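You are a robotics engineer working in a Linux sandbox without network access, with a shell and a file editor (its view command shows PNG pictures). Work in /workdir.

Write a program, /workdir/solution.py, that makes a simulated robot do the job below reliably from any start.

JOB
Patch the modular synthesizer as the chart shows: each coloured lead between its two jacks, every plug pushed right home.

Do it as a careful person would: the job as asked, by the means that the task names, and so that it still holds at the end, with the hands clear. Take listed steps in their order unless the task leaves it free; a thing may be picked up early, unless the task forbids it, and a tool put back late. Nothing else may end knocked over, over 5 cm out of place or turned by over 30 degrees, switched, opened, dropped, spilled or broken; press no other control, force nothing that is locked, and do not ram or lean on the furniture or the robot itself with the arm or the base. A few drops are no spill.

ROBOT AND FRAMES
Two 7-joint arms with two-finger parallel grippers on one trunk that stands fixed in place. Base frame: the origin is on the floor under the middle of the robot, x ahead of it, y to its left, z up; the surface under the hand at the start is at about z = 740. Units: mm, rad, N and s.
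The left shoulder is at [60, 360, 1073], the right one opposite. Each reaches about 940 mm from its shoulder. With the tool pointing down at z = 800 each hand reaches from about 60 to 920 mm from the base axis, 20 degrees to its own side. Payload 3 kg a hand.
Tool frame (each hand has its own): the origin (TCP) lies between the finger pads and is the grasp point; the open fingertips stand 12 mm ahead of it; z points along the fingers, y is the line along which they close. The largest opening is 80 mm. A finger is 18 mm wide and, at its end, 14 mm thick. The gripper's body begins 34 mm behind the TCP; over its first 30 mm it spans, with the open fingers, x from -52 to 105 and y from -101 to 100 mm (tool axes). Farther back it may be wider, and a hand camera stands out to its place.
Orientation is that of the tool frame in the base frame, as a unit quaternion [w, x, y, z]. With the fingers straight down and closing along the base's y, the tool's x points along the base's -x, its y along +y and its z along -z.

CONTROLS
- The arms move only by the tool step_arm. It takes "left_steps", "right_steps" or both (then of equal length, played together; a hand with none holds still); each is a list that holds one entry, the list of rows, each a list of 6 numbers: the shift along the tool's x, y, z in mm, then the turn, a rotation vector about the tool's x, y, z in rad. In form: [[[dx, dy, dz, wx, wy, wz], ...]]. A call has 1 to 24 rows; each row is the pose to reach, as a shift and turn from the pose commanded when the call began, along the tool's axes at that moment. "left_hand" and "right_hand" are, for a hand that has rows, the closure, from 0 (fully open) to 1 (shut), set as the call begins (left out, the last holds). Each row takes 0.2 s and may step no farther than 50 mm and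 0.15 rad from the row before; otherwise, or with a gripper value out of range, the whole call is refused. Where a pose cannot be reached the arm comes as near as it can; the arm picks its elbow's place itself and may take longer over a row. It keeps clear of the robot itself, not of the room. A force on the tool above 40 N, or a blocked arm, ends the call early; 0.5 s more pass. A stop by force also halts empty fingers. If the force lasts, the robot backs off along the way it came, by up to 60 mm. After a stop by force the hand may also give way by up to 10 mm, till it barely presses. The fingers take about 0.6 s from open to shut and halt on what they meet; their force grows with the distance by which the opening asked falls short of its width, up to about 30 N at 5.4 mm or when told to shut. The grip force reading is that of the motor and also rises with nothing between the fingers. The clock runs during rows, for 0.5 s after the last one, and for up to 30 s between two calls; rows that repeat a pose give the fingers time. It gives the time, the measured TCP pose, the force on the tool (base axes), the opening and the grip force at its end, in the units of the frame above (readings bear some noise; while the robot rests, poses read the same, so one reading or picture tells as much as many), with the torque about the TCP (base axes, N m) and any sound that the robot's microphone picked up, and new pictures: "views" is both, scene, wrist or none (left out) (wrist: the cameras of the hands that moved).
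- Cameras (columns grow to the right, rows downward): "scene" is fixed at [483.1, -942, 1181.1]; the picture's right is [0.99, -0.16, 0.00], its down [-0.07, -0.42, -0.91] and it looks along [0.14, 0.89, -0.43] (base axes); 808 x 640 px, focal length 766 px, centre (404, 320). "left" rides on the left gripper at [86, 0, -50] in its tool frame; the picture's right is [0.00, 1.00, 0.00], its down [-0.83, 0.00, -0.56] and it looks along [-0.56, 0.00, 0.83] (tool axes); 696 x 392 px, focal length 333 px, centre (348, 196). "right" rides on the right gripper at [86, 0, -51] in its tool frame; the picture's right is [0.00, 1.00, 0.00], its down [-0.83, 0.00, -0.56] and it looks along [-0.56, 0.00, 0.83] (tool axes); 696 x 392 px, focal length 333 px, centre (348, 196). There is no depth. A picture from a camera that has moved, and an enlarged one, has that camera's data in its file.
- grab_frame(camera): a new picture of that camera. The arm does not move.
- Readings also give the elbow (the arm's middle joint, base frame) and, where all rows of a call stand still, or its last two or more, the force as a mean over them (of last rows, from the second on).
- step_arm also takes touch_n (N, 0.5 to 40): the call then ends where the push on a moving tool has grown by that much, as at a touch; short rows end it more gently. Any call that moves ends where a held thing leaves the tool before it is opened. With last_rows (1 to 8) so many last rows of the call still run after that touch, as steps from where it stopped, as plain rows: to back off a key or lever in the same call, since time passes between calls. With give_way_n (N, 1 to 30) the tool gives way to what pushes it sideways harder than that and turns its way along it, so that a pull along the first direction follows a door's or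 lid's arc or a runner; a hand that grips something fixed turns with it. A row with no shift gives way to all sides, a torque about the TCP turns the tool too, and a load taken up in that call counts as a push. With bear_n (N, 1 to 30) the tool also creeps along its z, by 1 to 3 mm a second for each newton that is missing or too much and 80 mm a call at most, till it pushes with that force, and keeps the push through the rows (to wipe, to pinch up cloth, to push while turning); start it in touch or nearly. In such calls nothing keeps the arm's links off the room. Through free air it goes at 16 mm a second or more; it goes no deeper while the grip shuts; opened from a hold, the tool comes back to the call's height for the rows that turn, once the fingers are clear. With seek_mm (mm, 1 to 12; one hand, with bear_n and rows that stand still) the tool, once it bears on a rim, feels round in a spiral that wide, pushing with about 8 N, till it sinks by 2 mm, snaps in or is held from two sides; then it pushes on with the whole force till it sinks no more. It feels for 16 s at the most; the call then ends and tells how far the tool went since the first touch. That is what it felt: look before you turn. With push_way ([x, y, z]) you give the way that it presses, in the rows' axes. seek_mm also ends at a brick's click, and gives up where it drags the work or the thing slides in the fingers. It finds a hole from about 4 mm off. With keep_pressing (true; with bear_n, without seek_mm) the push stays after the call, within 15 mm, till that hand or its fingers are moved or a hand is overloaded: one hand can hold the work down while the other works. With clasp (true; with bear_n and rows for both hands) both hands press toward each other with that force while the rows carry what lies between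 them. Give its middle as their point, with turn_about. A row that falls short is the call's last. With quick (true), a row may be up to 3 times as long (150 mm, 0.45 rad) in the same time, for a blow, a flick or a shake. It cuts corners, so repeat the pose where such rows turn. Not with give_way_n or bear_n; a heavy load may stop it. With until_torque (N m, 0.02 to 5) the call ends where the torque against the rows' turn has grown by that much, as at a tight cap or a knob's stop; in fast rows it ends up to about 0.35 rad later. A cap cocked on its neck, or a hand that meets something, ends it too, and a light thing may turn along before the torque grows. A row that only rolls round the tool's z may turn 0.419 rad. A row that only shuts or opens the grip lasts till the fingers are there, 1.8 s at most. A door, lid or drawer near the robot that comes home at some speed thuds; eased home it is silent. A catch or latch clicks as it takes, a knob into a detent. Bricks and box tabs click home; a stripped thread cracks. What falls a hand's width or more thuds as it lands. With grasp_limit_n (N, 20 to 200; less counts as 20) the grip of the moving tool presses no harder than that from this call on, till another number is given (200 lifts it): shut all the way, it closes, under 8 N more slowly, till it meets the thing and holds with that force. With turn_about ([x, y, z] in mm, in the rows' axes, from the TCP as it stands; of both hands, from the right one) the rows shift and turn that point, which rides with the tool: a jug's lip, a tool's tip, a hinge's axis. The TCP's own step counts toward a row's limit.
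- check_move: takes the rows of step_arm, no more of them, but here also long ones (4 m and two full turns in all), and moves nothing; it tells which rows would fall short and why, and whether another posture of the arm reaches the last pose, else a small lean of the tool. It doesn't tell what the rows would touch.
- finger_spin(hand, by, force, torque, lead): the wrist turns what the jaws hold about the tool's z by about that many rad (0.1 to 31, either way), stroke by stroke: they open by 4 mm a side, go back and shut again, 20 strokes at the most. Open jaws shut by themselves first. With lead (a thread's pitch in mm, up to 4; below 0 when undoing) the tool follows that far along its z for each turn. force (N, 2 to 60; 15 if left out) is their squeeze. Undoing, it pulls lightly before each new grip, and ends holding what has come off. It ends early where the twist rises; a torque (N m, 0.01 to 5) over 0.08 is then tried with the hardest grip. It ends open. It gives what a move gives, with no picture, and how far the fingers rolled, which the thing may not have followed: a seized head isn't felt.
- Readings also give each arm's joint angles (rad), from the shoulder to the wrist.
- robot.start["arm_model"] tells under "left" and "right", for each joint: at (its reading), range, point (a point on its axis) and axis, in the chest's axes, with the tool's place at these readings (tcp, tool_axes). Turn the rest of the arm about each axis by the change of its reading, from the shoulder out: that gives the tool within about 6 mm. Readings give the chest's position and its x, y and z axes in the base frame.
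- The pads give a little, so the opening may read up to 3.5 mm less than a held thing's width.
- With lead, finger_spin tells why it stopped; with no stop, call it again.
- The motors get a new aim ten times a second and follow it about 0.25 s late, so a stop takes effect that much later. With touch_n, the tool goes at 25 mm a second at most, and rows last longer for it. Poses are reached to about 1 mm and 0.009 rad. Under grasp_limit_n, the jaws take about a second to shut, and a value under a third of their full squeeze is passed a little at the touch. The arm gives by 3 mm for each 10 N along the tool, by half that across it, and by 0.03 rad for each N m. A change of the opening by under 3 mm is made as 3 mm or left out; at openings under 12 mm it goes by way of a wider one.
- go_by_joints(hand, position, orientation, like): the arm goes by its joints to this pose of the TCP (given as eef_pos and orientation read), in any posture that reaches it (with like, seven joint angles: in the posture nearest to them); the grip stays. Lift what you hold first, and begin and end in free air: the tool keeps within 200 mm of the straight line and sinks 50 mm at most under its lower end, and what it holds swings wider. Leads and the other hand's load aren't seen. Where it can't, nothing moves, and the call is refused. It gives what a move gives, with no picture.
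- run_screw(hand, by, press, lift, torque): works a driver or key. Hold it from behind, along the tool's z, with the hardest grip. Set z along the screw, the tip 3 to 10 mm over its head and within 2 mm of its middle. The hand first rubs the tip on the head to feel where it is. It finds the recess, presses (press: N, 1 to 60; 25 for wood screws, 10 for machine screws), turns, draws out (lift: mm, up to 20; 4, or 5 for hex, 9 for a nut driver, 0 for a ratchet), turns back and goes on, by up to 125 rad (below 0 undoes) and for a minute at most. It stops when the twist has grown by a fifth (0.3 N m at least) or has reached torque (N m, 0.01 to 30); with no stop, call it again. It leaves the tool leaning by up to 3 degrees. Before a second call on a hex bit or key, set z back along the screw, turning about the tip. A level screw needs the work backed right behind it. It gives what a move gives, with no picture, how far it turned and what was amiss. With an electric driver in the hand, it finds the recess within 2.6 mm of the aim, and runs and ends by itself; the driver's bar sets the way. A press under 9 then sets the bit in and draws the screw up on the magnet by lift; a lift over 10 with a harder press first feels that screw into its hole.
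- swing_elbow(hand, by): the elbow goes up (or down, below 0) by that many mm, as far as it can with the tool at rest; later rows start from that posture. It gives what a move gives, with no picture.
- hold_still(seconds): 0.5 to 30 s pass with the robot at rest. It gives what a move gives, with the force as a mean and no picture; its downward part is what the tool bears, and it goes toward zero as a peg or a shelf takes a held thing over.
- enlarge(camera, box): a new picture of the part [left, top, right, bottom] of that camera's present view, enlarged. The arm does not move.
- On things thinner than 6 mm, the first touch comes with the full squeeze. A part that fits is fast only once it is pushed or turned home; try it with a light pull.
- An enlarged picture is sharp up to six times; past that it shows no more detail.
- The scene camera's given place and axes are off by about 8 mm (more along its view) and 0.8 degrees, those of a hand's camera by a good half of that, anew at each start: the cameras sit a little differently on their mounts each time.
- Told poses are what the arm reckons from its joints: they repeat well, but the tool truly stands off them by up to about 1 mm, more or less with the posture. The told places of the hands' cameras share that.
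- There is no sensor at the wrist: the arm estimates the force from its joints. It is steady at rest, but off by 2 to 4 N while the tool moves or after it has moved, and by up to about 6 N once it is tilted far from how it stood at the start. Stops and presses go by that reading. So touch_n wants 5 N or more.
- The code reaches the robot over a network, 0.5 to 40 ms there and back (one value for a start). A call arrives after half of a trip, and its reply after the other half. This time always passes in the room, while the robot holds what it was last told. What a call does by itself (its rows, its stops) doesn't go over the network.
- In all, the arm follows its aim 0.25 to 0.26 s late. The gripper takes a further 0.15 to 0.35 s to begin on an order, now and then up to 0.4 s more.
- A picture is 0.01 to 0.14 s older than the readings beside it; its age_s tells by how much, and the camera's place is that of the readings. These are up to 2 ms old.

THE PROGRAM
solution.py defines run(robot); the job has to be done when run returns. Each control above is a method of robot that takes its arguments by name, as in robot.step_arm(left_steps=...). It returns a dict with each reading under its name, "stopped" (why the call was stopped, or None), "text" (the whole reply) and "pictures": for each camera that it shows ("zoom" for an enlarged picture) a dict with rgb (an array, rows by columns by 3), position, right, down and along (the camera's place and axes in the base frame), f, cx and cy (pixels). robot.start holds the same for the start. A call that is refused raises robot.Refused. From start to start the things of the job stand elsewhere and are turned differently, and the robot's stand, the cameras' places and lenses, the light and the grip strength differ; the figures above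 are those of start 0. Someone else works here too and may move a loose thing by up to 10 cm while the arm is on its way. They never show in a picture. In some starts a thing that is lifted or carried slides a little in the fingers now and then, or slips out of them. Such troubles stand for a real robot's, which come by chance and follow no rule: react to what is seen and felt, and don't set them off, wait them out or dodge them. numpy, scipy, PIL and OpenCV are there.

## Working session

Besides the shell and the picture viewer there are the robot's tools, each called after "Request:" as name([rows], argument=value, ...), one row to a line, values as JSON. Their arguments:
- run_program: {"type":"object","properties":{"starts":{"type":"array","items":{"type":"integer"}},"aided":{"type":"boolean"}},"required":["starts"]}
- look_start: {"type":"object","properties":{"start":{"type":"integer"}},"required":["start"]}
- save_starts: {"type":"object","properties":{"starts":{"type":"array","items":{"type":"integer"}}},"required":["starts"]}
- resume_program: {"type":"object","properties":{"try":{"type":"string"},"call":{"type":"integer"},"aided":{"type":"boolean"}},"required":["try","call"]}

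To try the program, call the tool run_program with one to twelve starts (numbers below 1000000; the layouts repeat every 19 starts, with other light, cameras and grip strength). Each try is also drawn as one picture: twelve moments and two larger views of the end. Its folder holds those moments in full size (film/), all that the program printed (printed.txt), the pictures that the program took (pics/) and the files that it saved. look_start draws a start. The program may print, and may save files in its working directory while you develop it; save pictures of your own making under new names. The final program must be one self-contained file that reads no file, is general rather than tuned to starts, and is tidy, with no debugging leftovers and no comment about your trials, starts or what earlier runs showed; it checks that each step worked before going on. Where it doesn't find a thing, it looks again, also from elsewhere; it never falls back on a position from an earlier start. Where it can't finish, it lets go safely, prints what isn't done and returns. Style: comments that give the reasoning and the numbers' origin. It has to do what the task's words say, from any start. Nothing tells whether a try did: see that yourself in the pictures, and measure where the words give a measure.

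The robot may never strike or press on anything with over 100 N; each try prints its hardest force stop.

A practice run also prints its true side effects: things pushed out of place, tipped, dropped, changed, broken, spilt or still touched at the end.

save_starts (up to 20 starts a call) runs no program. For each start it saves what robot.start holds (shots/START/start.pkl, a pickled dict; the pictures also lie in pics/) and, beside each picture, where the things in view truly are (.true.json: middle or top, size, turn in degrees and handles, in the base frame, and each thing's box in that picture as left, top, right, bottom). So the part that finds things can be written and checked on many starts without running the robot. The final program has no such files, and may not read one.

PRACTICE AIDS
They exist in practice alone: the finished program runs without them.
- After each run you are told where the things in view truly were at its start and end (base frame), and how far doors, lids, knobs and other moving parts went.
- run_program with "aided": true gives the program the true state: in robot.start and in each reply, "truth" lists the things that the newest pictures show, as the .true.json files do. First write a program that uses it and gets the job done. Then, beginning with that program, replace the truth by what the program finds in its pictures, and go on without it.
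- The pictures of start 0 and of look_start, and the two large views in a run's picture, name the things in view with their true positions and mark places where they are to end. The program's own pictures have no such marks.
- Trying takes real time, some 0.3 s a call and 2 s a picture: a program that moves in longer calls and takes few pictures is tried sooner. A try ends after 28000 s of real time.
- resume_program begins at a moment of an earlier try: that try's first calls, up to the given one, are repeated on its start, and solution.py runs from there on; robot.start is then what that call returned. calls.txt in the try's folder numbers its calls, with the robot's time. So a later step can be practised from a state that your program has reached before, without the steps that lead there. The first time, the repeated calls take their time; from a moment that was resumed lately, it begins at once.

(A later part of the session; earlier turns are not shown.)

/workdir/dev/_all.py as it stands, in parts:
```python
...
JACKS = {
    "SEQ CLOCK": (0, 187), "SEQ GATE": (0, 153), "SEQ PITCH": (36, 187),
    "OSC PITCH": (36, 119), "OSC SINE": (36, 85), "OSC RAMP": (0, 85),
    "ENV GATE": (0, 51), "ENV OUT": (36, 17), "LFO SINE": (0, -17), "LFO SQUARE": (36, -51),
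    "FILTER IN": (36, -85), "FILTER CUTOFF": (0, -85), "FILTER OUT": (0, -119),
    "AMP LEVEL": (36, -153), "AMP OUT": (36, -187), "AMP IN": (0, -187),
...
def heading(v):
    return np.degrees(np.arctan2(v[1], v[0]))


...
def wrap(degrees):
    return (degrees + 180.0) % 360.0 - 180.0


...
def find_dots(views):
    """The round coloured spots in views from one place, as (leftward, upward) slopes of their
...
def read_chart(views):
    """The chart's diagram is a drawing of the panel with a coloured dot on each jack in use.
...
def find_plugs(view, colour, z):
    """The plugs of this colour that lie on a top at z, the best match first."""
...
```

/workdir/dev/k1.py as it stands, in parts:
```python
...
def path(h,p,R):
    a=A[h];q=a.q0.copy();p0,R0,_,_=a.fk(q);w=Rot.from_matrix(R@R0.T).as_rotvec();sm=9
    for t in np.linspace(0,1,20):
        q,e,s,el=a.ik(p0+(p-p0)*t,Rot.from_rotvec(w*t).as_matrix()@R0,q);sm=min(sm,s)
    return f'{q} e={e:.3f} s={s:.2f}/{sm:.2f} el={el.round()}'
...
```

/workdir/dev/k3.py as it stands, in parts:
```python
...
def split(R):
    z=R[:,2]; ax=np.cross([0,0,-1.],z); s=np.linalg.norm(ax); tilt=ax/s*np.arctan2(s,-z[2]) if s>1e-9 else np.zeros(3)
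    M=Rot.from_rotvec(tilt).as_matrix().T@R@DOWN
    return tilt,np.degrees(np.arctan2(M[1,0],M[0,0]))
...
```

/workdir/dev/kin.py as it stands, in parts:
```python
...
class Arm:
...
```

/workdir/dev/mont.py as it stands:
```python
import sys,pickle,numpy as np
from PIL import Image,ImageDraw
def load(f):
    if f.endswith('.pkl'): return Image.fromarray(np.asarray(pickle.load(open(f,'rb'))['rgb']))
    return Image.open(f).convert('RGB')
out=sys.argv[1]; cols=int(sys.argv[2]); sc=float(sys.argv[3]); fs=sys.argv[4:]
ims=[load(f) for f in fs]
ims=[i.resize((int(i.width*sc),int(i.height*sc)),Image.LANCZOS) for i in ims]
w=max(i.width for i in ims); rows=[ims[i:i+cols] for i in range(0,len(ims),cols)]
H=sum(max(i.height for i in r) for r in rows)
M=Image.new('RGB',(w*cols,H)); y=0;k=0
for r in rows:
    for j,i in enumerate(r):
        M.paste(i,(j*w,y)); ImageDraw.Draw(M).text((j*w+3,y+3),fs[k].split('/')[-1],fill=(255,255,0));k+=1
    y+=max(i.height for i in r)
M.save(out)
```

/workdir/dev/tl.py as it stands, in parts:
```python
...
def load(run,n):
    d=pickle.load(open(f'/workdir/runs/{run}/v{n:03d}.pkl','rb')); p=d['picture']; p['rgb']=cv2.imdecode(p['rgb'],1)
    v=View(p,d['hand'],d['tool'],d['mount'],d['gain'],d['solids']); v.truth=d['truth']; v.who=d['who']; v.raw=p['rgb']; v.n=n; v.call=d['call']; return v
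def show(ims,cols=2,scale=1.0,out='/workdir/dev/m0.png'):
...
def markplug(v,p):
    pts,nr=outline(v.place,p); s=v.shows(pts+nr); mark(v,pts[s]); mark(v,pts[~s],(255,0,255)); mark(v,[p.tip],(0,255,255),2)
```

```bash
cd /workdir/dev; cat > t3.py <<'E'
from tl import *
names=list(JACKS)
for s in range(12):
    run=f'009_start{s}'
    for wide,tiles in ((14,(16,17,18)),(15,(19,20,21))):
        V=[load(run,n) for n in tiles]; t=time.time()
        d,c=find_dots(V)
        ch=read_chart(V)
        print(s,wide,len(d),ch,round(time.time()-t,2))
E
python3 t3.py; python3 - <<'E'
import sys; sys.path.insert(0,'/workdir/dev')
from tl import *
show([load('009_start0',n) for n in (14,15,16,17,18,20)],2)
E
```

```text
0 14 21 {'red': (5, 10), 'orange': (7, 13), 'yellow': (2, 3), 'green': (1, 6), 'blue': (12, 15), 'purple': (8, 11)} 0.49
0 15 16 {'red': (5, 10), 'orange': (7, 13), 'yellow': (2, 3), 'green': (1, 6), 'blue': (12, 15), 'purple': (8, 11)} 0.5
1 14 18 {'red': (5, 10), 'orange': (7, 13), 'yellow': (2, 3), 'green': (1, 6), 'blue': (12, 15), 'purple': (8, 11)} 0.49
1 15 22 {'red': (5, 10), 'orange': (7, 13), 'yellow': (2, 3), 'green': (1, 6), 'blue': (12, 15), 'purple': (8, 11)} 0.65
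2 14 21 {'red': (5, 10), 'orange': (7, 13), 'yellow': (2, 3), 'green': (1, 6), 'blue': (12, 15), 'purple': (8, 11)} 0.57
2 15 19 {'red': (5, 10), 'orange': (7, 13), 'yellow': (2, 3), 'green': (1, 6), 'blue': (12, 15), 'purple': (8, 11)} 0.52
3 14 16 {'red': (5, 10), 'orange': (7, 13), 'yellow': (2, 3), 'green': (1, 6), 'blue': (12, 15), 'purple': (8, 11)} 0.62
3 15 14 {'red': (5, 10), 'orange': (7, 13), 'yellow': (2, 3), 'green': (1, 6), 'blue': (12, 15), 'purple': (8, 11)} 0.49
4 14 14 {'red': (5, 10), 'orange': (7, 13), 'yellow': (2, 3), 'green': (1, 6), 'blue': (12, 15), 'purple': (8, 11)} 0.46
4 15 14 {'red': (5, 10), 'orange': (7, 13), 'yellow': (2, 3), 'green': (1, 6), 'blue': (12, 15), 'purple': (8, 11)} 0.48
5 14 24 {'red': (5, 10), 'orange': (7, 13), 'yellow': (2, 3), 'green': (1, 6), 'blue': (12, 15), 'purple': (8, 11)} 0.61
5 15 19 {'red': (5, 10), 'orange': (7, 13), 'yellow': (2, 3), 'green': (1, 6), 'blue': (12, 15), 'purple': (8, 11)} 0.53
6 14 14 {'red': (5, 10), 'orange': (7, 13), 'yellow': (2, 3), 'green': (1, 6), 'blue': (12, 15), 'purple': (8, 11)} 0.48
6 15 18 {'red': (5, 10), 'orange': (7, 13), 'yellow': (2, 3), 'green': (1, 6), 'blue': (12, 15), 'purple': (8, 11)} 0.5
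7 14 22 {'red': (5, 10), 'orange': (7, 13), 'yellow': (2, 3), 'green': (1, 6), 'blue': (12, 15), 'purple': (8, 11)} 0.56
7 15 20 {'red': (5, 10), 'orange': (7, 13), 'yellow': (2, 3), 'green': (1, 6), 'blue': (12, 15), 'purple': (8, 11)} 0.53
8 14 17 {'red': (5, 10), 'orange': (7, 13), 'yellow': (2, 3), 'green': (1, 6), 'blue': (12, 15), 'purple': (8, 11)} 0.54
8 15 20 {'red': (5, 10), 'orange': (7, 13), 'yellow': (2, 3), 'green': (1, 6), 'blue': (12, 15), 'purple': (8, 11)} 0.53
9 14 19 {'red': (5, 10), 'orange': (7, 13), 'yellow': (2, 3), 'green': (1, 6), 'blue': (12, 15), 'purple': (8, 11)} 0.52
9 15 20 {'red': (5, 10), 'orange': (7, 13), 'yellow': (2, 3), 'green': (1, 6), 'blue': (12, 15), 'purple': (8, 11)} 0.51
10 14 15 {'red': (5, 10), 'orange': (7, 13), 'yellow': (2, 3), 'green': (1, 6), 'blue': (12, 15), 'purple': (8, 11)} 0.49
10 15 17 {'red': (5, 10), 'orange': (7, 13), 'yellow': (2, 3), 'green': (1, 6), 'blue': (12, 15), 'purple': (8, 11)} 0.48
11 14 15 {'red': (5, 10), 'orange': (7, 13), 'yellow': (2, 3), 'green': (1, 6), 'blue': (12, 15), 'purple': (8, 11)} 0.7
11 15 15 {'red': (5, 10), 'orange': (7, 13), 'yellow': (2, 3), 'green': (1, 6), 'blue': (12, 15), 'purple': (8, 11)} 0.49
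```

View /workdir/dev/m0.png

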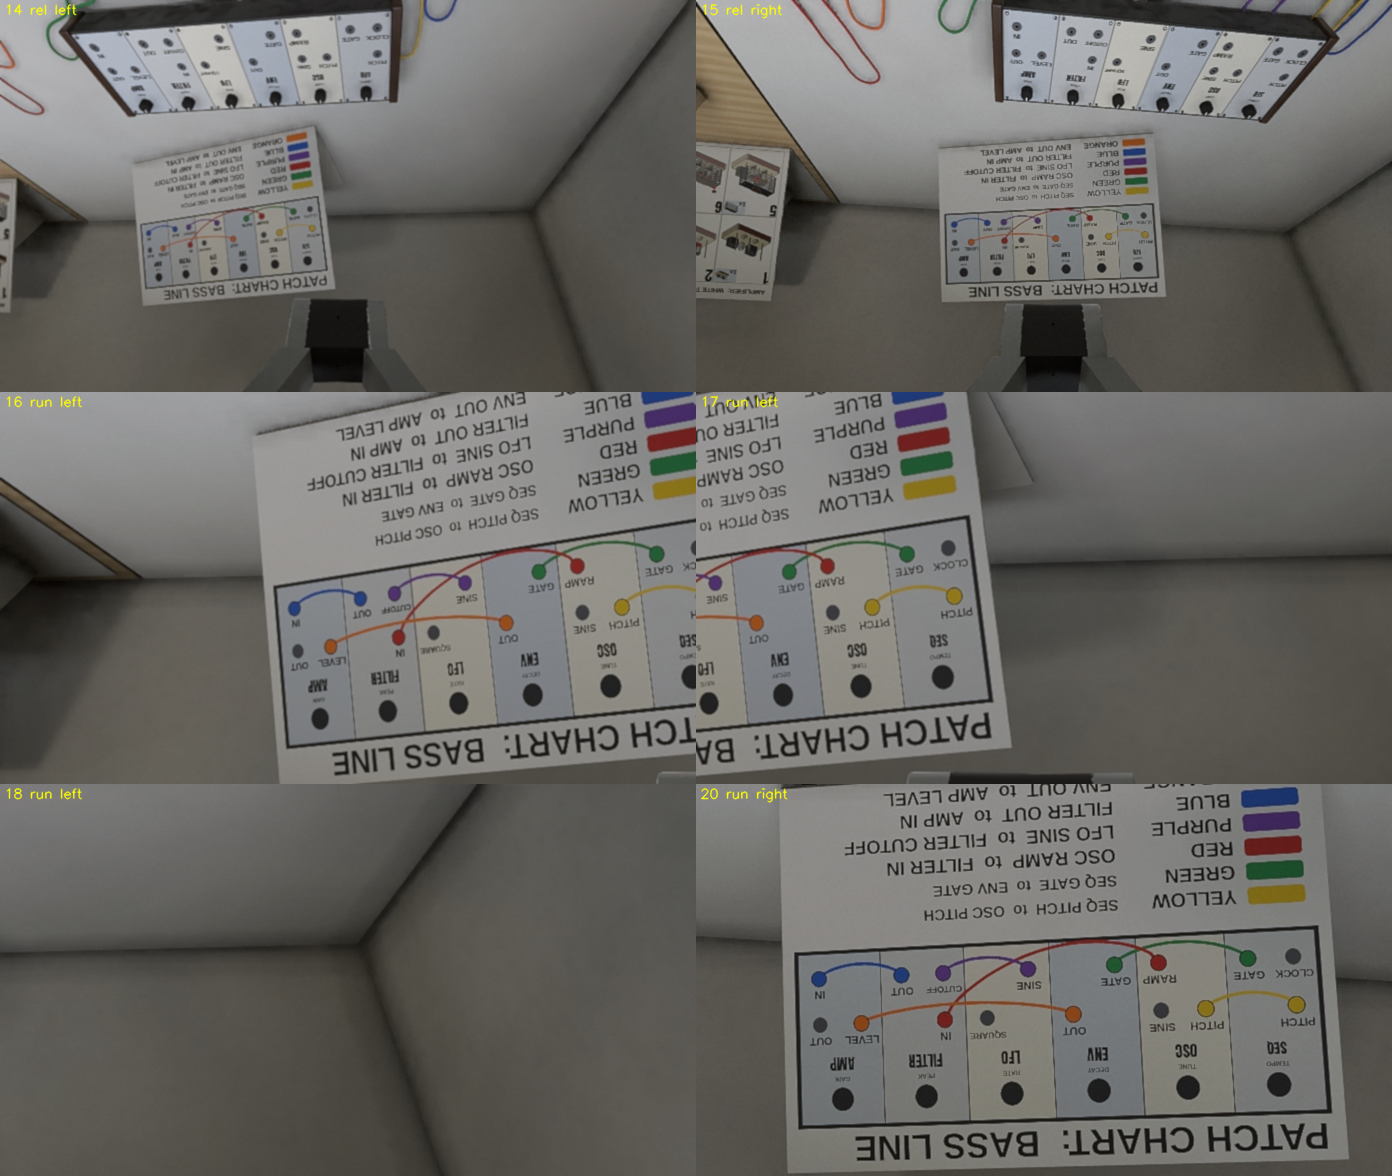

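```bash
cd /workdir/dev; cat > t4.py <<'E'
from tl import *
import json
ims=[]
for s in range(12):
    run=f'009_start{s}'
    for wide,tiles,cols in ((4,(5,6,7,8),('yellow','purple','blue')),(9,(10,11,12,13),('red','orange','green'))):
        v=load(run,wide); t=time.time()
        for c in cols:
            out=[]
            T=[t for t in v.truth if t['name']==c+' plug']
            for vv,tag in [(v,'W')]+[(load(run,n),'t') for n in tiles]:
              for p in find_plugs(vv,c,740):
                if T: e=min(((p.front-11*p.way-t['centre'],wrap(heading(p.way)-t['yaw']-90)) for t in T),key=lambda e:np.linalg.norm(e[0]))
                else: e=(np.zeros(3),0)
                out.append(f'{tag}{p.match:.2f} {np.linalg.norm(e[0]):.0f} {e[1]:.0f}'); markplug(v,p)
            print(s,c,len(T),out)
        ims.append(v)
show(ims[:8],2); show(ims[8:16],2,out='m1.png'); show(ims[16:],2,out='m2.png')
E
python3 t4.py
```

```text
0 yellow 2 ['W0.95 1 -1', 'W0.94 1 -1', 't1.00 1 -1', 't1.00 1 -1', 't1.00 1 -1']
0 purple 2 ['W0.98 2 -2', 'W0.95 1 -0', 't0.99 2 -1', 't0.99 2 -1']
0 blue 2 ['W0.94 2 -1', 'W0.93 2 -1', 't1.00 2 -1', 't1.00 2 -1', 't1.00 2 -1', 't1.00 2 -1']
0 red 0 ['W0.93 0 0', 'W0.87 0 0', 't1.00 0 0', 't0.98 0 0']
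0 orange 2 ['W0.94 4 -1', 'W0.94 4 -1', 't1.00 4 -1', 't1.00 4 -0', 't1.00 4 -1']
0 green 2 ['W0.94 4 -2', 'W0.92 4 -1', 't0.98 4 -1', 't0.98 4 -0', 't0.56 76 149']
1 yellow 2 ['W0.99 5 0', 'W0.96 5 -0', 't0.99 5 0', 't1.00 5 0', 't1.00 5 0']
1 purple 2 ['W0.95 3 -0', 'W0.90 3 1', 't1.00 3 1', 't1.00 4 -1', 't0.99 3 0', 't0.98 4 2']
1 blue 2 ['W0.98 4 -1', 'W0.71 3 -0', 't1.00 4 0', 't0.83 3 0']
1 red 0 ['W0.82 0 0', 'W0.67 0 0', 't0.97 0 0', 't0.90 0 0', 't0.55 0 0']
1 orange 2 ['W0.97 1 0', 'W0.91 2 1', 't1.00 1 1', 't1.00 2 1', 't1.00 1 1', 't1.00 2 1']
1 green 2 ['W0.82 7 -0', 'W0.80 7 -1', 't0.97 7 0', 't0.97 7 0']
2 yellow 2 ['W0.98 8 -1', 'W0.95 8 0', 't0.76 8 0', 't0.98 8 0', 't0.76 8 -0', 't0.99 8 -0', 't0.98 8 0']
2 purple 2 ['W0.97 10 -0', 'W0.96 9 0', 't1.00 10 0', 't1.00 9 0', 't0.89 9 0']
2 blue 2 ['W0.98 7 -0', 'W0.97 7 -1', 't1.00 7 -0', 't1.00 7 -0']
2 red 0 ['W0.96 0 0', 'W0.89 0 0', 't1.00 0 0', 't1.00 0 0']
2 orange 2 ['W0.97 1 -0', 'W0.96 1 0', 't1.00 1 0', 't1.00 1 0', 't1.00 1 0', 't1.00 1 0']
2 green 2 ['W0.96 2 1', 'W0.94 2 0', 't0.99 2 1', 't0.99 2 1']
3 yellow 2 ['W0.97 2 1', 'W0.96 3 0', 't1.00 2 1', 't0.99 3 0', 't1.00 2 0']
3 purple 2 ['W0.94 3 0', 'W0.87 3 1', 't0.97 3 0', 't0.95 3 0', 't0.96 3 0']
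3 blue 2 ['W0.98 2 0', 'W0.97 2 1', 'W0.87 392 83', 't1.00 2 0', 't0.99 2 1', 't1.00 2 1', 't0.99 1 1']
3 red 0 ['W1.00 0 0', 'W0.99 0 0', 't1.00 0 0', 't1.00 0 0']
3 orange 2 ['W0.98 3 -1', 'W0.98 3 -1', 't1.00 3 -1', 't0.98 3 -1', 't0.98 3 -1', 't0.98 3 -1']
3 green 2 ['W0.98 7 -0', 'W0.96 6 0', 't1.00 7 -1', 't1.00 7 -1', 't1.00 6 -1']
4 yellow 2 ['W0.96 7 1', 'W0.87 6 3', 't0.88 5 1', 't0.88 6 -0', 't1.00 6 1', 't0.90 5 0']
4 purple 2 ['W0.96 6 -0', 'W0.94 5 0', 't1.00 5 -0', 't1.00 6 -0']
4 blue 2 ['W0.99 5 -0', 'W0.96 6 0', 't0.99 5 -0', 't0.97 6 -0']
4 red 0 ['W0.97 0 0', 'W0.94 0 0', 't1.00 0 0', 't1.00 0 0', 't1.00 0 0']
4 orange 2 ['W0.98 11 0', 'W0.86 11 -0', 't1.00 11 -0', 't0.98 11 -0', 't1.00 11 -0', 't1.00 11 -0']
4 green 2 ['W0.98 11 -0', 'W0.84 11 0', 't1.00 11 -0', 't0.98 11 -0', 't0.99 11 -0', 't0.98 11 -0']
5 yellow 2 ['W0.98 4 -0', 'W0.98 3 -1', 't1.00 3 -1', 't1.00 3 -1', 't1.00 4 -1', 't0.59 4 -1']
5 purple 2 ['W1.00 9 0', 't1.00 9 0', 't1.00 10 0']
5 blue 2 ['W0.99 10 2']
5 red 0 ['W0.98 0 0', 'W0.95 0 0', 't1.00 0 0', 't1.00 0 0']
5 orange 2 ['W0.99 5 0', 'W0.99 5 0', 't1.00 6 0', 't1.00 6 0']
5 green 2 ['W0.95 9 0', 'W0.93 9 -0', 't1.00 9 -0', 't0.99 9 -1', 't1.00 9 -1', 't0.99 9 -1']
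6 yellow 2 ['W0.99 4 -0', 'W0.98 3 -0', 't1.00 3 0', 't1.00 3 0', 't1.00 3 0']
6 purple 2 ['W0.93 2 0', 'W0.92 2 -0', 't0.99 1 -0', 't0.99 2 0', 't0.99 1 -0', 't0.99 2 0']
6 blue 2 ['W0.98 2 -1', 'W0.97 2 -1', 't1.00 2 -0', 't1.00 2 -0', 't1.00 2 -0', 't1.00 2 -0']
6 red 0 ['W0.70 0 0', 'W0.68 0 0', 't0.96 0 0', 't0.95 0 0', 't0.94 0 0', 't0.90 0 0', 't0.89 0 0']
6 orange 2 []
6 green 2 ['W0.77 7 1', 'W0.75 7 0', 't0.94 8 1', 't0.94 8 1', 't0.93 7 1']
7 yellow 2 ['W0.98 5 -0', 'W0.97 6 -1', 't1.00 5 -1', 't1.00 4 -0']
7 purple 2 ['W0.90 2 -1', 'W0.89 2 -1', 't0.97 1 -0', 't0.96 2 -0', 't0.98 2 0', 't0.66 14 -2', 't0.98 2 -0', 't0.96 2 -0', 't0.96 2 -0', 't0.62 14 -2']
7 blue 2 ['W0.97 5 0', 'W0.96 5 0', 't1.00 6 -1', 't1.00 6 -1']
7 red 0 ['W0.95 0 0', 'W0.93 0 0', 't0.99 0 0', 't0.99 0 0']
7 orange 2 ['W0.97 6 -0', 'W0.95 6 0', 't1.00 6 0', 't1.00 5 0', 't1.00 6 0', 't1.00 6 0']
7 green 2 ['W0.93 5 2', 'W0.93 5 1', 't1.00 5 1', 't0.98 5 2']
8 yellow 2 []
8 purple 2 ['W0.98 3 0', 'W0.97 4 0', 't1.00 4 0', 't1.00 3 0', 't1.00 4 -0', 't0.87 3 0', 't1.00 4 0', 't0.89 4 0']
8 blue 2 ['W0.97 3 0', 'W0.95 4 0', 't1.00 3 0', 't1.00 4 0', 't1.00 3 0', 't1.00 4 0']
8 red 0 ['W0.95 0 0', 'W0.95 0 0', 't1.00 0 0', 't0.99 0 0']
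8 orange 2 ['W0.98 1 -0', 'W0.96 1 0', 't1.00 1 -1', 't1.00 1 -0']
8 green 2 ['W0.94 4 -0', 'W0.94 3 -0', 't1.00 4 1', 't0.99 3 -1', 't1.00 4 1', 't0.99 3 -1']
9 yellow 2 ['W0.79 9 2', 't0.95 9 1', 't0.64 7 2', 't0.94 9 1', 't0.64 7 1']
9 purple 2 ['W0.94 5 0', 'W0.91 5 1', 't0.98 5 0', 't0.97 4 1', 't0.82 10 1', 't0.59 18 1', 't0.99 4 0', 't0.99 5 1', 't0.86 9 1', 't0.59 18 1']
9 blue 2 ['W0.91 11 1', 'W0.89 9 -0', 't0.99 10 -0', 't0.98 11 0']
9 red 0 ['W0.92 0 0', 'W0.89 0 0', 't1.00 0 0', 't1.00 0 0', 't1.00 0 0']
9 orange 2 ['W0.83 3 -0', 'W0.81 3 1', 't1.00 3 0', 't0.99 3 0', 't0.99 3 0', 't0.99 2 0']
9 green 2 ['W0.84 3 -0', 'W0.76 4 1', 't1.00 3 2', 't0.97 3 1']
10 yellow 2 ['W0.94 5 0', 'W0.91 5 -0', 't0.99 5 -0', 't0.99 4 -0', 't0.99 4 -0']
10 purple 2 []
10 blue 2 ['W0.97 8 1', 'W0.96 7 -1', 't0.99 7 1', 't0.98 7 0']
10 red 1 ['W0.91 37 1', 'W0.89 7 -0', 't0.99 6 0', 't0.99 37 -1']
10 orange 2 []
10 green 2 ['W0.81 7 1', 'W0.73 7 1', 't0.97 7 1', 't0.97 7 1', 't0.96 6 1']
11 yellow 2 ['W0.96 4 1', 'W0.95 3 1', 't0.99 3 0', 't0.97 4 0', 't0.97 3 0']
11 purple 2 ['W0.92 5 1', 'W0.72 6 -0', 't0.97 6 2', 't0.85 6 1', 't0.76 6 0']
11 blue 2 ['W0.96 4 0', 'W0.95 3 0', 't0.97 4 1', 't0.97 4 0', 't0.96 4 0', 't0.95 3 0', 't0.97 4 -0', 't0.96 3 -0']
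11 red 0 ['W1.00 0 0', 'W0.99 0 0', 't1.00 0 0', 't1.00 0 0', 't0.99 0 0']
11 orange 2 ['W0.99 4 0', 'W0.95 4 0', 't0.98 4 0', 't0.97 4 -0', 't0.99 4 0', 't0.71 11 -3', 't0.99 4 0', 't0.71 11 -3']
11 green 2 ['W0.99 5 0', 'W0.98 5 0', 't1.00 5 0', 't1.00 5 0', 't1.00 5 0', 't0.83 9 -1', 't1.00 5 0', 't1.00 5 0', 't1.00 5 0', 't0.83 8 -1']
```

View /workdir/dev/m1.png

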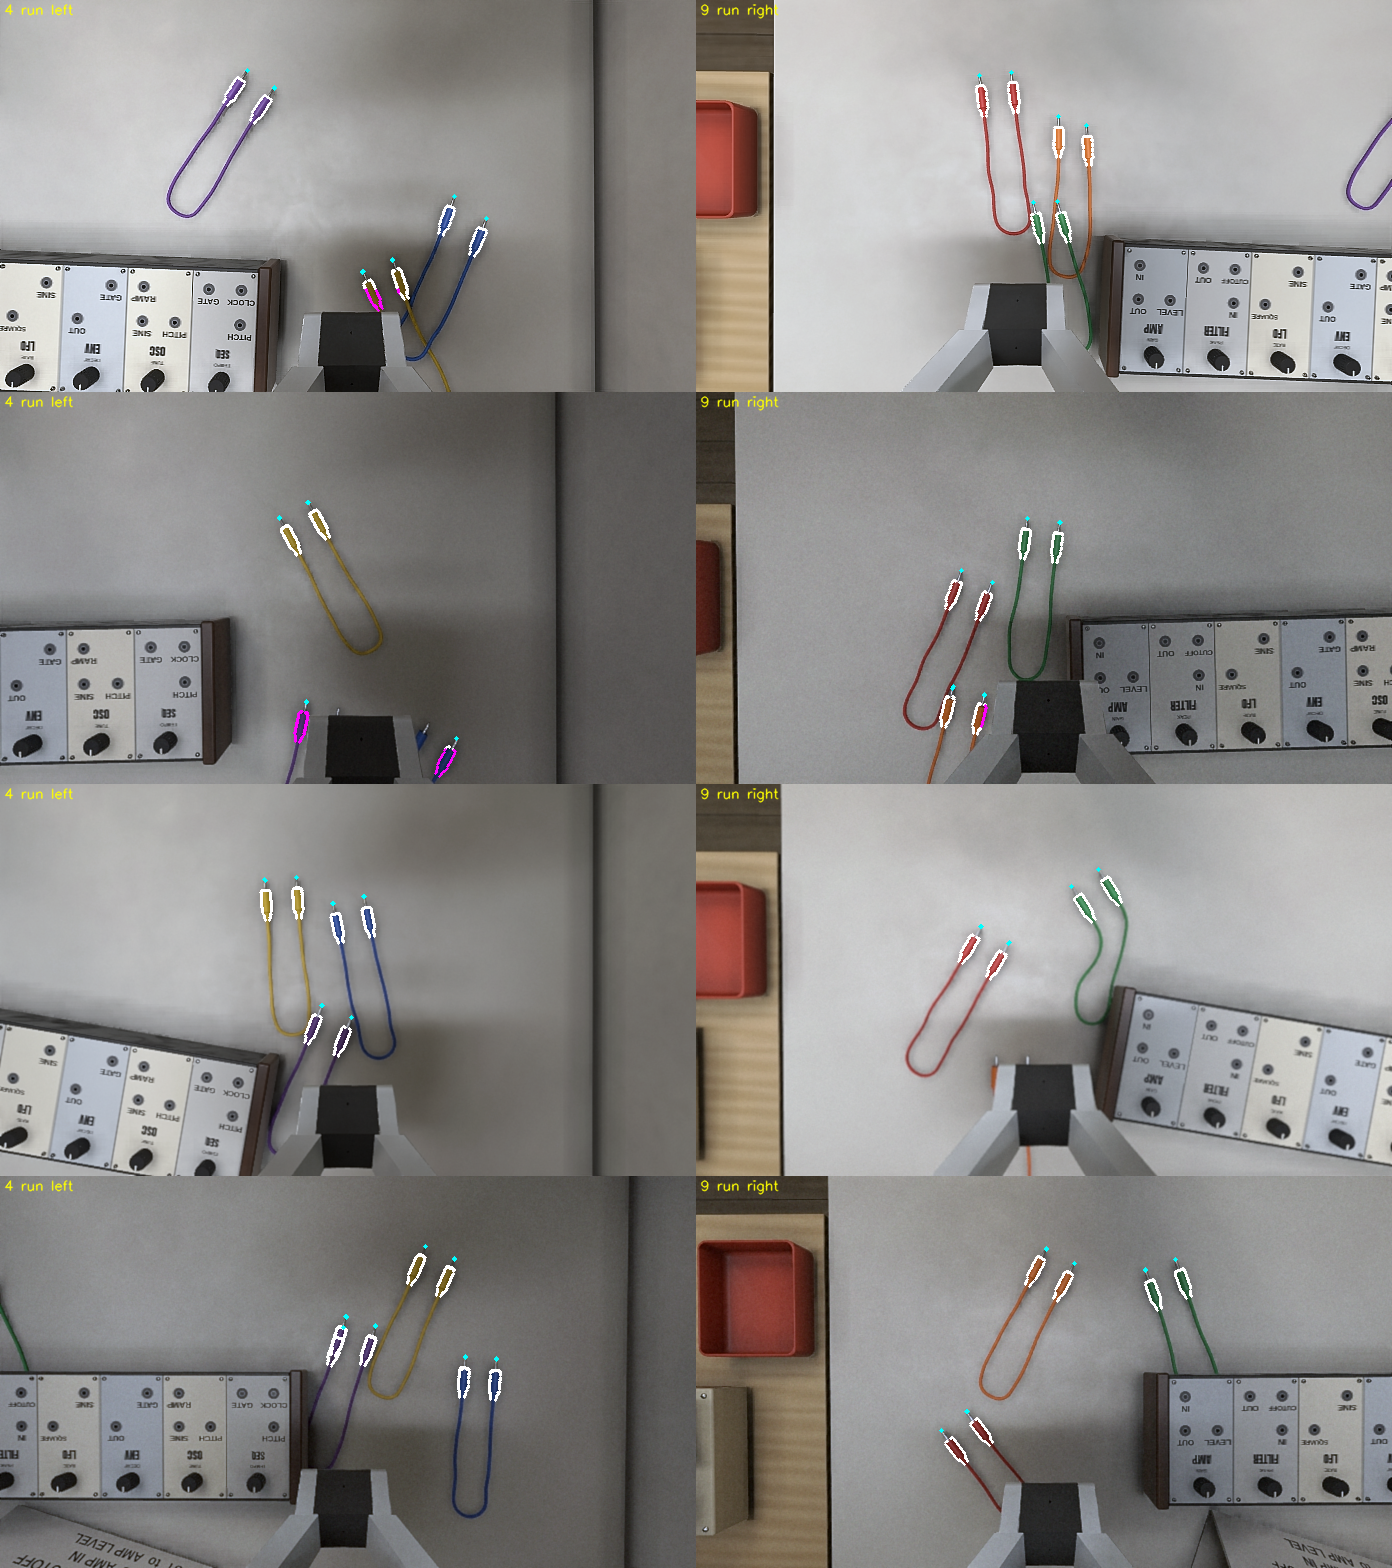

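```bash
cd /workdir; cat > solution.py <<'E'
import numpy as np
def run(robot):
    def show(r): print(r['time_s'], r['left_eef_pos'], r['left_wrist_force'], r['left_opening'], r['stopped'], [l for l in r['text'].split('\n') if not l.startswith(('left_','right_','chest','time'))])
    show(robot.start)
    r=robot.step_arm(left_steps=[[[0,0,0,0,0,0]]*4], bear_n=20, seek_mm=5); show(r)
    r=robot.hold_still(seconds=0.5); show(r)
    r=robot.step_arm(left_steps=[[[0,0,0,0,0,0]]*8], bear_n=20, views='wrist'); show(r)
E
python3 - <<'E'
import json,glob
for s in (0,7,10,12):
    f=glob.glob(f'/workdir/shots/{s}/**/*scene*.true.json',recursive=True)[0]
    d=json.load(open(f))
    L=d if isinstance(d,list) else d.get('things',d)
    for t in L:
        if 'plug' not in t['name'] and 'jack' not in t['name'] and 'knob' not in t['name']: print(s,t)
E
```

```text
0 {'name': 'blue patch lead', 'centre': [555.0, 276.0, 743.0], 'corners': [[472.0, 279.0, 745.0], [615.0, 254.0, 742.0], [622.0, 282.0, 742.0], [494.0, 310.0, 745.0]], 'top_z': 745.0, 'box': [281, 246, 347, 258]}
0 {'name': 'yellow patch lead', 'centre': [615.0, 226.0, 743.0], 'corners': [[539.0, 209.0, 745.0], [674.0, 210.0, 742.0], [674.0, 242.0, 742.0], [540.0, 247.0, 745.0]], 'top_z': 745.0, 'box': [324, 256, 350, 268]}
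0 {'name': 'purple patch lead', 'centre': [606.0, 121.0, 743.0], 'corners': [[528.0, 120.0, 745.0], [661.0, 94.0, 742.0], [667.0, 125.0, 742.0], [537.0, 157.0, 745.0]], 'top_z': 745.0, 'box': [322, 277, 358, 293]}
0 {'name': 'green patch lead', 'centre': [605.0, -245.0, 743.0], 'corners': [[552.0, -215.0, 745.0], [636.0, -296.0, 742.0], [657.0, -278.0, 742.0], [559.0, -178.0, 745.0]], 'top_z': 745.0, 'box': [363, 385, 469, 442]}
0 {'name': 'orange patch lead', 'centre': [600.0, -383.0, 743.0], 'corners': [[522.0, -382.0, 745.0], [655.0, -411.0, 742.0], [661.0, -380.0, 742.0], [532.0, -345.0, 745.0]], 'top_z': 745.0, 'box': [351, 476, 507, 518]}
0 {'name': 'red patch lead', 'centre': [693.0, -442.0, 743.0], 'corners': [[615.0, -448.0, 745.0], [627.0, -484.0, 745.0], [756.0, -437.0, 742.0], [748.0, -406.0, 742.0]], 'top_z': 745.0, 'box': [469, 493, 621, 571]}
7 {'name': 'blue patch lead', 'centre': [705.0, 454.0, 743.0], 'corners': [[628.0, 440.0, 745.0], [769.0, 438.0, 742.0], [769.0, 467.0, 742.0], [630.0, 478.0, 745.0]], 'top_z': 745.0, 'box': [139, 293, 229, 312]}
7 {'name': 'yellow patch lead', 'centre': [567.0, 364.0, 743.0], 'corners': [[490.0, 375.0, 745.0], [617.0, 328.0, 742.0], [628.0, 358.0, 742.0], [505.0, 410.0, 745.0]], 'top_z': 745.0, 'box': [79, 323, 183, 340]}
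7 {'name': 'purple patch lead', 'centre': [656.0, 278.0, 743.0], 'corners': [[578.0, 283.0, 745.0], [709.0, 247.0, 742.0], [717.0, 278.0, 743.0], [590.0, 319.0, 745.0]], 'top_z': 745.0, 'box': [166, 330, 194, 341]}
7 {'name': 'green patch lead', 'centre': [586.0, -122.0, 743.0], 'corners': [[509.0, -129.0, 745.0], [522.0, -165.0, 745.0], [647.0, -114.0, 742.0], [639.0, -89.0, 742.0]], 'top_z': 745.0, 'box': [322, 411, 401, 451]}
7 {'name': 'orange patch lead', 'centre': [568.0, -339.0, 743.0], 'corners': [[492.0, -321.0, 745.0], [615.0, -379.0, 742.0], [628.0, -350.0, 742.0], [510.0, -288.0, 745.0]], 'top_z': 745.0, 'box': [440, 480, 599, 521]}
7 {'name': 'red patch lead', 'centre': [755.0, -336.0, 743.0], 'corners': [[683.0, -367.0, 745.0], [706.0, -397.0, 745.0], [814.0, -312.0, 742.0], [796.0, -285.0, 742.0]], 'top_z': 745.0, 'box': [614, 411, 671, 466]}
10 {'name': 'blue patch lead', 'centre': [749.0, 422.0, 743.0], 'corners': [[671.0, 428.0, 745.0], [806.0, 389.0, 742.0], [814.0, 417.0, 742.0], [683.0, 464.0, 745.0]], 'top_z': 745.0, 'box': [394, 264, 472, 275]}
10 {'name': 'yellow patch lead', 'centre': [613.0, 264.0, 743.0], 'corners': [[535.0, 261.0, 745.0], [546.0, 224.0, 745.0], [674.0, 267.0, 742.0], [663.0, 297.0, 742.0]], 'top_z': 745.0, 'box': [324, 289, 408, 305]}
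10 {'name': 'purple patch lead', 'centre': [825.0, 284.0, 743.0], 'corners': [[747.0, 289.0, 745.0], [754.0, 251.0, 745.0], [886.0, 281.0, 742.0], [879.0, 312.0, 742.0]], 'top_z': 745.0}
10 {'name': 'green patch lead', 'centre': [639.0, -207.0, 743.0], 'corners': [[562.0, -219.0, 745.0], [577.0, -254.0, 745.0], [699.0, -195.0, 742.0], [689.0, -170.0, 743.0]], 'top_z': 745.0, 'box': [365, 400, 484, 441]}
10 {'name': 'orange patch lead', 'centre': [867.0, -380.0, 743.0], 'corners': [[790.0, -376.0, 745.0], [921.0, -411.0, 742.0], [928.0, -380.0, 742.0], [801.0, -340.0, 745.0]], 'top_z': 745.0, 'box': [627, 464, 791, 504]}
10 {'name': 'red patch lead', 'centre': [770.0, -418.0, 743.0], 'corners': [[688.0, -420.0, 745.0], [709.0, -452.0, 745.0], [836.0, -424.0, 742.0], [828.0, -394.0, 742.0]], 'top_z': 745.0, 'box': [535, 493, 706, 543]}
12 {'name': 'blue patch lead', 'centre': [628.0, 310.0, 743.0], 'corners': [[567.0, 271.0, 745.0], [587.0, 238.0, 745.0], [678.0, 351.0, 742.0], [656.0, 369.0, 742.0]], 'top_z': 745.0, 'box': [132, 321, 175, 350]}
12 {'name': 'yellow patch lead', 'centre': [756.0, 283.0, 743.0], 'corners': [[680.0, 268.0, 745.0], [815.0, 266.0, 742.0], [815.0, 298.0, 742.0], [682.0, 305.0, 745.0]], 'top_z': 745.0, 'box': [194, 318, 236, 333]}
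12 {'name': 'purple patch lead', 'centre': [638.0, 92.0, 743.0], 'corners': [[562.0, 108.0, 745.0], [686.0, 54.0, 742.0], [698.0, 83.0, 742.0], [579.0, 142.0, 745.0]], 'top_z': 745.0, 'box': [197, 361, 295, 378]}
12 {'name': 'green patch lead', 'centre': [644.0, -214.0, 791.0], 'corners': [[599.0, -224.0, 745.0], [657.0, -246.0, 823.0], [657.0, -189.0, 824.0], [602.0, -186.0, 745.0]], 'top_z': 847.0, 'box': [418, 321, 506, 446]}
12 {'name': 'orange patch lead', 'centre': [722.0, -325.0, 743.0], 'corners': [[649.0, -350.0, 745.0], [670.0, -382.0, 745.0], [780.0, -304.0, 743.0], [761.0, -278.0, 742.0]], 'top_z': 745.0, 'box': [584, 413, 641, 468]}
12 {'name': 'red patch lead', 'centre': [653.0, -456.0, 743.0], 'corners': [[576.0, -464.0, 745.0], [712.0, -480.0, 742.0], [718.0, -448.0, 742.0], [581.0, -427.0, 745.0]], 'top_z': 745.0, 'box': [637, 477, 777, 544]}
```

Request:
resume_program(try="runs/005_start0", call=43)

```text
start 0: the program ran to its end; ended at 46 s after 3 calls; force stops 0; side effects: wj orange lead a is still touched; wj orange lead is still touched; picture: runs/010_start0/film.png
truly, at the start (base frame, mm): blue patch lead middle [555.0, 276.0, 743.0]; blue plug middle [475.0, 323.0, 746.0], turned 56.0 degrees; blue plug middle [453.0, 292.0, 746.0], turned 56.0 degrees; yellow patch lead middle [615.0, 226.0, 743.0]; yellow plug middle [517.0, 248.0, 746.0], turned 88.0 degrees; yellow plug middle [516.0, 210.0, 746.0], turned 88.0 degrees; purple patch lead middle [606.0, 121.0, 743.0]; purple plug middle [515.0, 163.0, 746.0], turned 76.0 degrees; purple plug middle [506.0, 126.0, 746.0], turned 76.0 degrees; green patch lead middle [605.0, -245.0, 743.0]; green plug middle [536.0, -174.0, 746.0], turned 81.0 degrees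; green plug middle [530.0, -212.0, 746.0], turned 81.0 degrees; orange patch lead middle [600.0, -383.0, 743.0]; orange plug middle [510.0, -340.0, 746.0], turned 75.0 degrees; orange plug middle [500.0, -376.0, 746.0], turned 75.0 degrees; red patch lead middle [693.0, -442.0, 743.0]
truly, at the end (base frame, mm): blue patch lead middle [555.0, 276.0, 743.0]; blue plug middle [475.0, 323.0, 746.0], turned 56.0 degrees; blue plug middle [453.0, 292.0, 746.0], turned 56.0 degrees; yellow patch lead middle [615.0, 226.0, 743.0]; yellow plug middle [517.0, 248.0, 746.0], turned 88.0 degrees; yellow plug middle [516.0, 211.0, 746.0], turned 88.0 degrees; purple patch lead middle [606.0, 121.0, 743.0]; purple plug middle [515.0, 163.0, 746.0], turned 76.0 degrees; purple plug middle [506.0, 126.0, 746.0], turned 76.0 degrees; green patch lead middle [605.0, -245.0, 743.0]; green plug middle [535.0, -174.0, 746.0], turned 80.0 degrees; green plug middle [530.0, -210.0, 746.0], turned 81.0 degrees; orange patch lead middle [595.0, 76.0, 815.0]; orange plug middle [643.0, 16.0, 803.0], turned -167.0 degrees; orange plug middle [525.0, 2.0, 748.0], turned -57.0 degrees; red patch lead middle [693.0, -442.0, 743.0]
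38.4 [639.5, 15.5, 832.0] [1.6, 0.0, 0.3] 10.4 None ['4.74 times; it has an f, cx and cy of its own']
42.9 [642.2, 15.6, 816.8] [0.1, -1.2, 2.6] 10.4 stopped in row 4 (left hand): it sank and bears again, or is held from two sides; the commanded pose is now the measured one ["left joints allow a turn about the tool's z of: [6.283, -0.349]", 'the left tool went since the first touch: [2.8, 0.2, -13.8]', 'heard: snap', 'stopped in row 4 (left hand): it sank and bears again, or is held from two sides; the commanded pose is now the measured one']
43.9 [642.2, 15.6, 816.8] [-0.1, -1.3, 2.8] 10.4 None []
46.1 [642.5, 15.5, 816.3] [-7.9, 3.6, 21.1] 10.7 None ["left joints allow a turn about the tool's z of: [6.283, -0.349]"]
```

```bash
cd /workdir/dev; python3 k3.py | sed -n 29,42p; python3 - <<'E'
from kin import *
for h in ('left','right'):
    A=Arm(h); print(A.rng, A.q0)
E
python3 mont.py m0.png 2 0.85 ../shots/0/pics/*scene.png ../shots/1/pics/*scene.png ../runs/010_start0/film/$(ls ../runs/010_start0/film | tail -1) ../shots/10/pics/*scene.png; ls ../runs/005_start0 ../runs/005_start0/pics | head -80
```

```text
t 40 a 0
   [ 500.    0. 1080.] G [-0.34 -0.11  0.86  2.28  1.24  0.86 -1.87] 0.0 0.25  I [ 0.28 -0.12  0.22  2.29  1.15  0.86  1.32] 0.0 0.43 -0.64
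   [ 440. -150.  920.] G [-1.4   0.85  1.52  2.78  0.08  0.23 -1.58] 0.0 0.24  I [0.41 0.33 0.5  2.15 1.57 0.39 0.97] 0.0 0.25 -0.64
   [440. 150. 920.] G [-0.24  0.85  1.1   2.28 -0.16 -0.11 -0.92] 0.0 0.27  I [ 0.16 -0.11  0.07  2.67  1.31  0.89  0.76] 0.0 0.42 -0.64
   [ 600. -150.  920.] G [-1.01  0.87  1.25  2.25  0.13  0.47 -1.63] 0.0 0.29  I [0.32 0.61 0.41 1.76 1.09 0.52 1.28] 0.0 0.32 -0.64
   [600. 150. 920.] G [-0.19  1.03  1.04  1.8  -0.12  0.25 -1.12] 0.0 0.3  I [0.03 0.28 0.13 2.16 1.13 0.94 0.9 ] 0.001 0.44 -0.64
   [620.   0. 920.] G [-0.59  0.97  1.15  2.04 -0.01  0.33 -1.37] 0.0 0.3  I [0.16 0.44 0.29 1.97 1.16 0.73 1.07] 0.001 0.38 -0.64
t 40 a 10
   [ 500.    0. 1080.] G [-0.3  -0.17  0.87  2.33  1.36  0.72 -1.8 ] 0.0 0.22  I [ 0.25 -0.06  0.21  2.21  1.06  1.02  1.25] 0.001 0.45 -0.64
   [ 440. -150.  920.] G [-1.39  0.87  1.48  2.85 -0.12  0.02 -1.31] 0.0 0.22  I [0.39 0.35 0.47 2.13 1.36 0.54 1.02] 0.0 0.31 -0.64
   [440. 150. 920.] G [-0.09  0.72  0.95  2.31 -0.2  -0.29 -0.66] 0.0 0.25  I [ 0.12 -0.05  0.08  2.59  1.15  1.    0.73] 0.001 0.45 -0.64
   [ 600. -150.  920.] G [-1.04  0.91  1.27  2.34  0.01  0.26 -1.42] 0.0 0.27  I [0.32 0.65 0.37 1.68 0.97 0.71 1.26] 0.0 0.36 -0.64
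   [600. 150. 920.] G [-0.14  0.97  0.96  1.86 -0.19  0.06 -0.88] 0.0 0.29  I [0.01 0.34 0.12 2.07 1.   1.08 0.87] 0.001 0.45 -0.64
   [620.   0. 920.] G [-0.59  0.95  1.13  2.11 -0.1   0.13 -1.15] 0.0 0.29  I [0.15 0.49 0.27 1.88 1.02 0.89 1.05] 0.001 0.42 -0.64
[[-2.86  2.86]
 [-1.73  1.73]
 [-2.86  2.86]
 [ 0.1   3.04]
 [-2.86  2.86]
 [-0.58  3.12]
 [-3.65  2.08]] [ 0.14  0.12  0.11  1.98 -0.01  1.04  0.25]
[[-2.86  2.86]
 [-1.73  1.73]
 [-2.86  2.86]
 [ 0.1   3.04]
 [-2.86  2.86]
 [-0.58  3.12]
 [-3.65  2.08]] [ 0.16 -0.01  0.07  2.18  0.    0.97  0.24]
../runs/005_start0:
calls.txt
film
film.png
p000.pkl
p001.pkl
p002.pkl
p003.pkl
p004.pkl
p005.pkl
p006.pkl
p007.pkl
p008.pkl
p009.pkl
p010.pkl
p011.pkl
p012.pkl
p013.pkl
p014.pkl
p015.pkl
p016.pkl
p017.pkl
p018.pkl
p019.pkl
p020.pkl
p021.pkl
pics
printed.txt
solution.py

../runs/005_start0/pics:
000_left.json
000_left.png
000_right.json
000_right.png
000_scene.json
000_scene.png
001_scene.json
001_scene.png
008_right.json
008_right.png
012_scene.json
012_scene.png
014_scene.json
014_scene.png
016_scene.json
016_scene.png
018_scene.json
018_scene.png
020_left.json
020_left.png
021_right.json
021_right.png
022_zoom.json
022_zoom.png
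024_left.json
024_left.png
028_left.json
028_left.png
029_right.json
029_right.png
030_zoom.json
030_zoom.png
032_left.json
032_left.png
036_left.json
036_left.png
037_right.json
037_right.png
041_scene.json
041_scene.png
043_scene.json
043_scene.png
044_left.json
044_left.png
046_left.json
046_left.png
047_zoom.json
047_zoom.png
048_zoom.json
```

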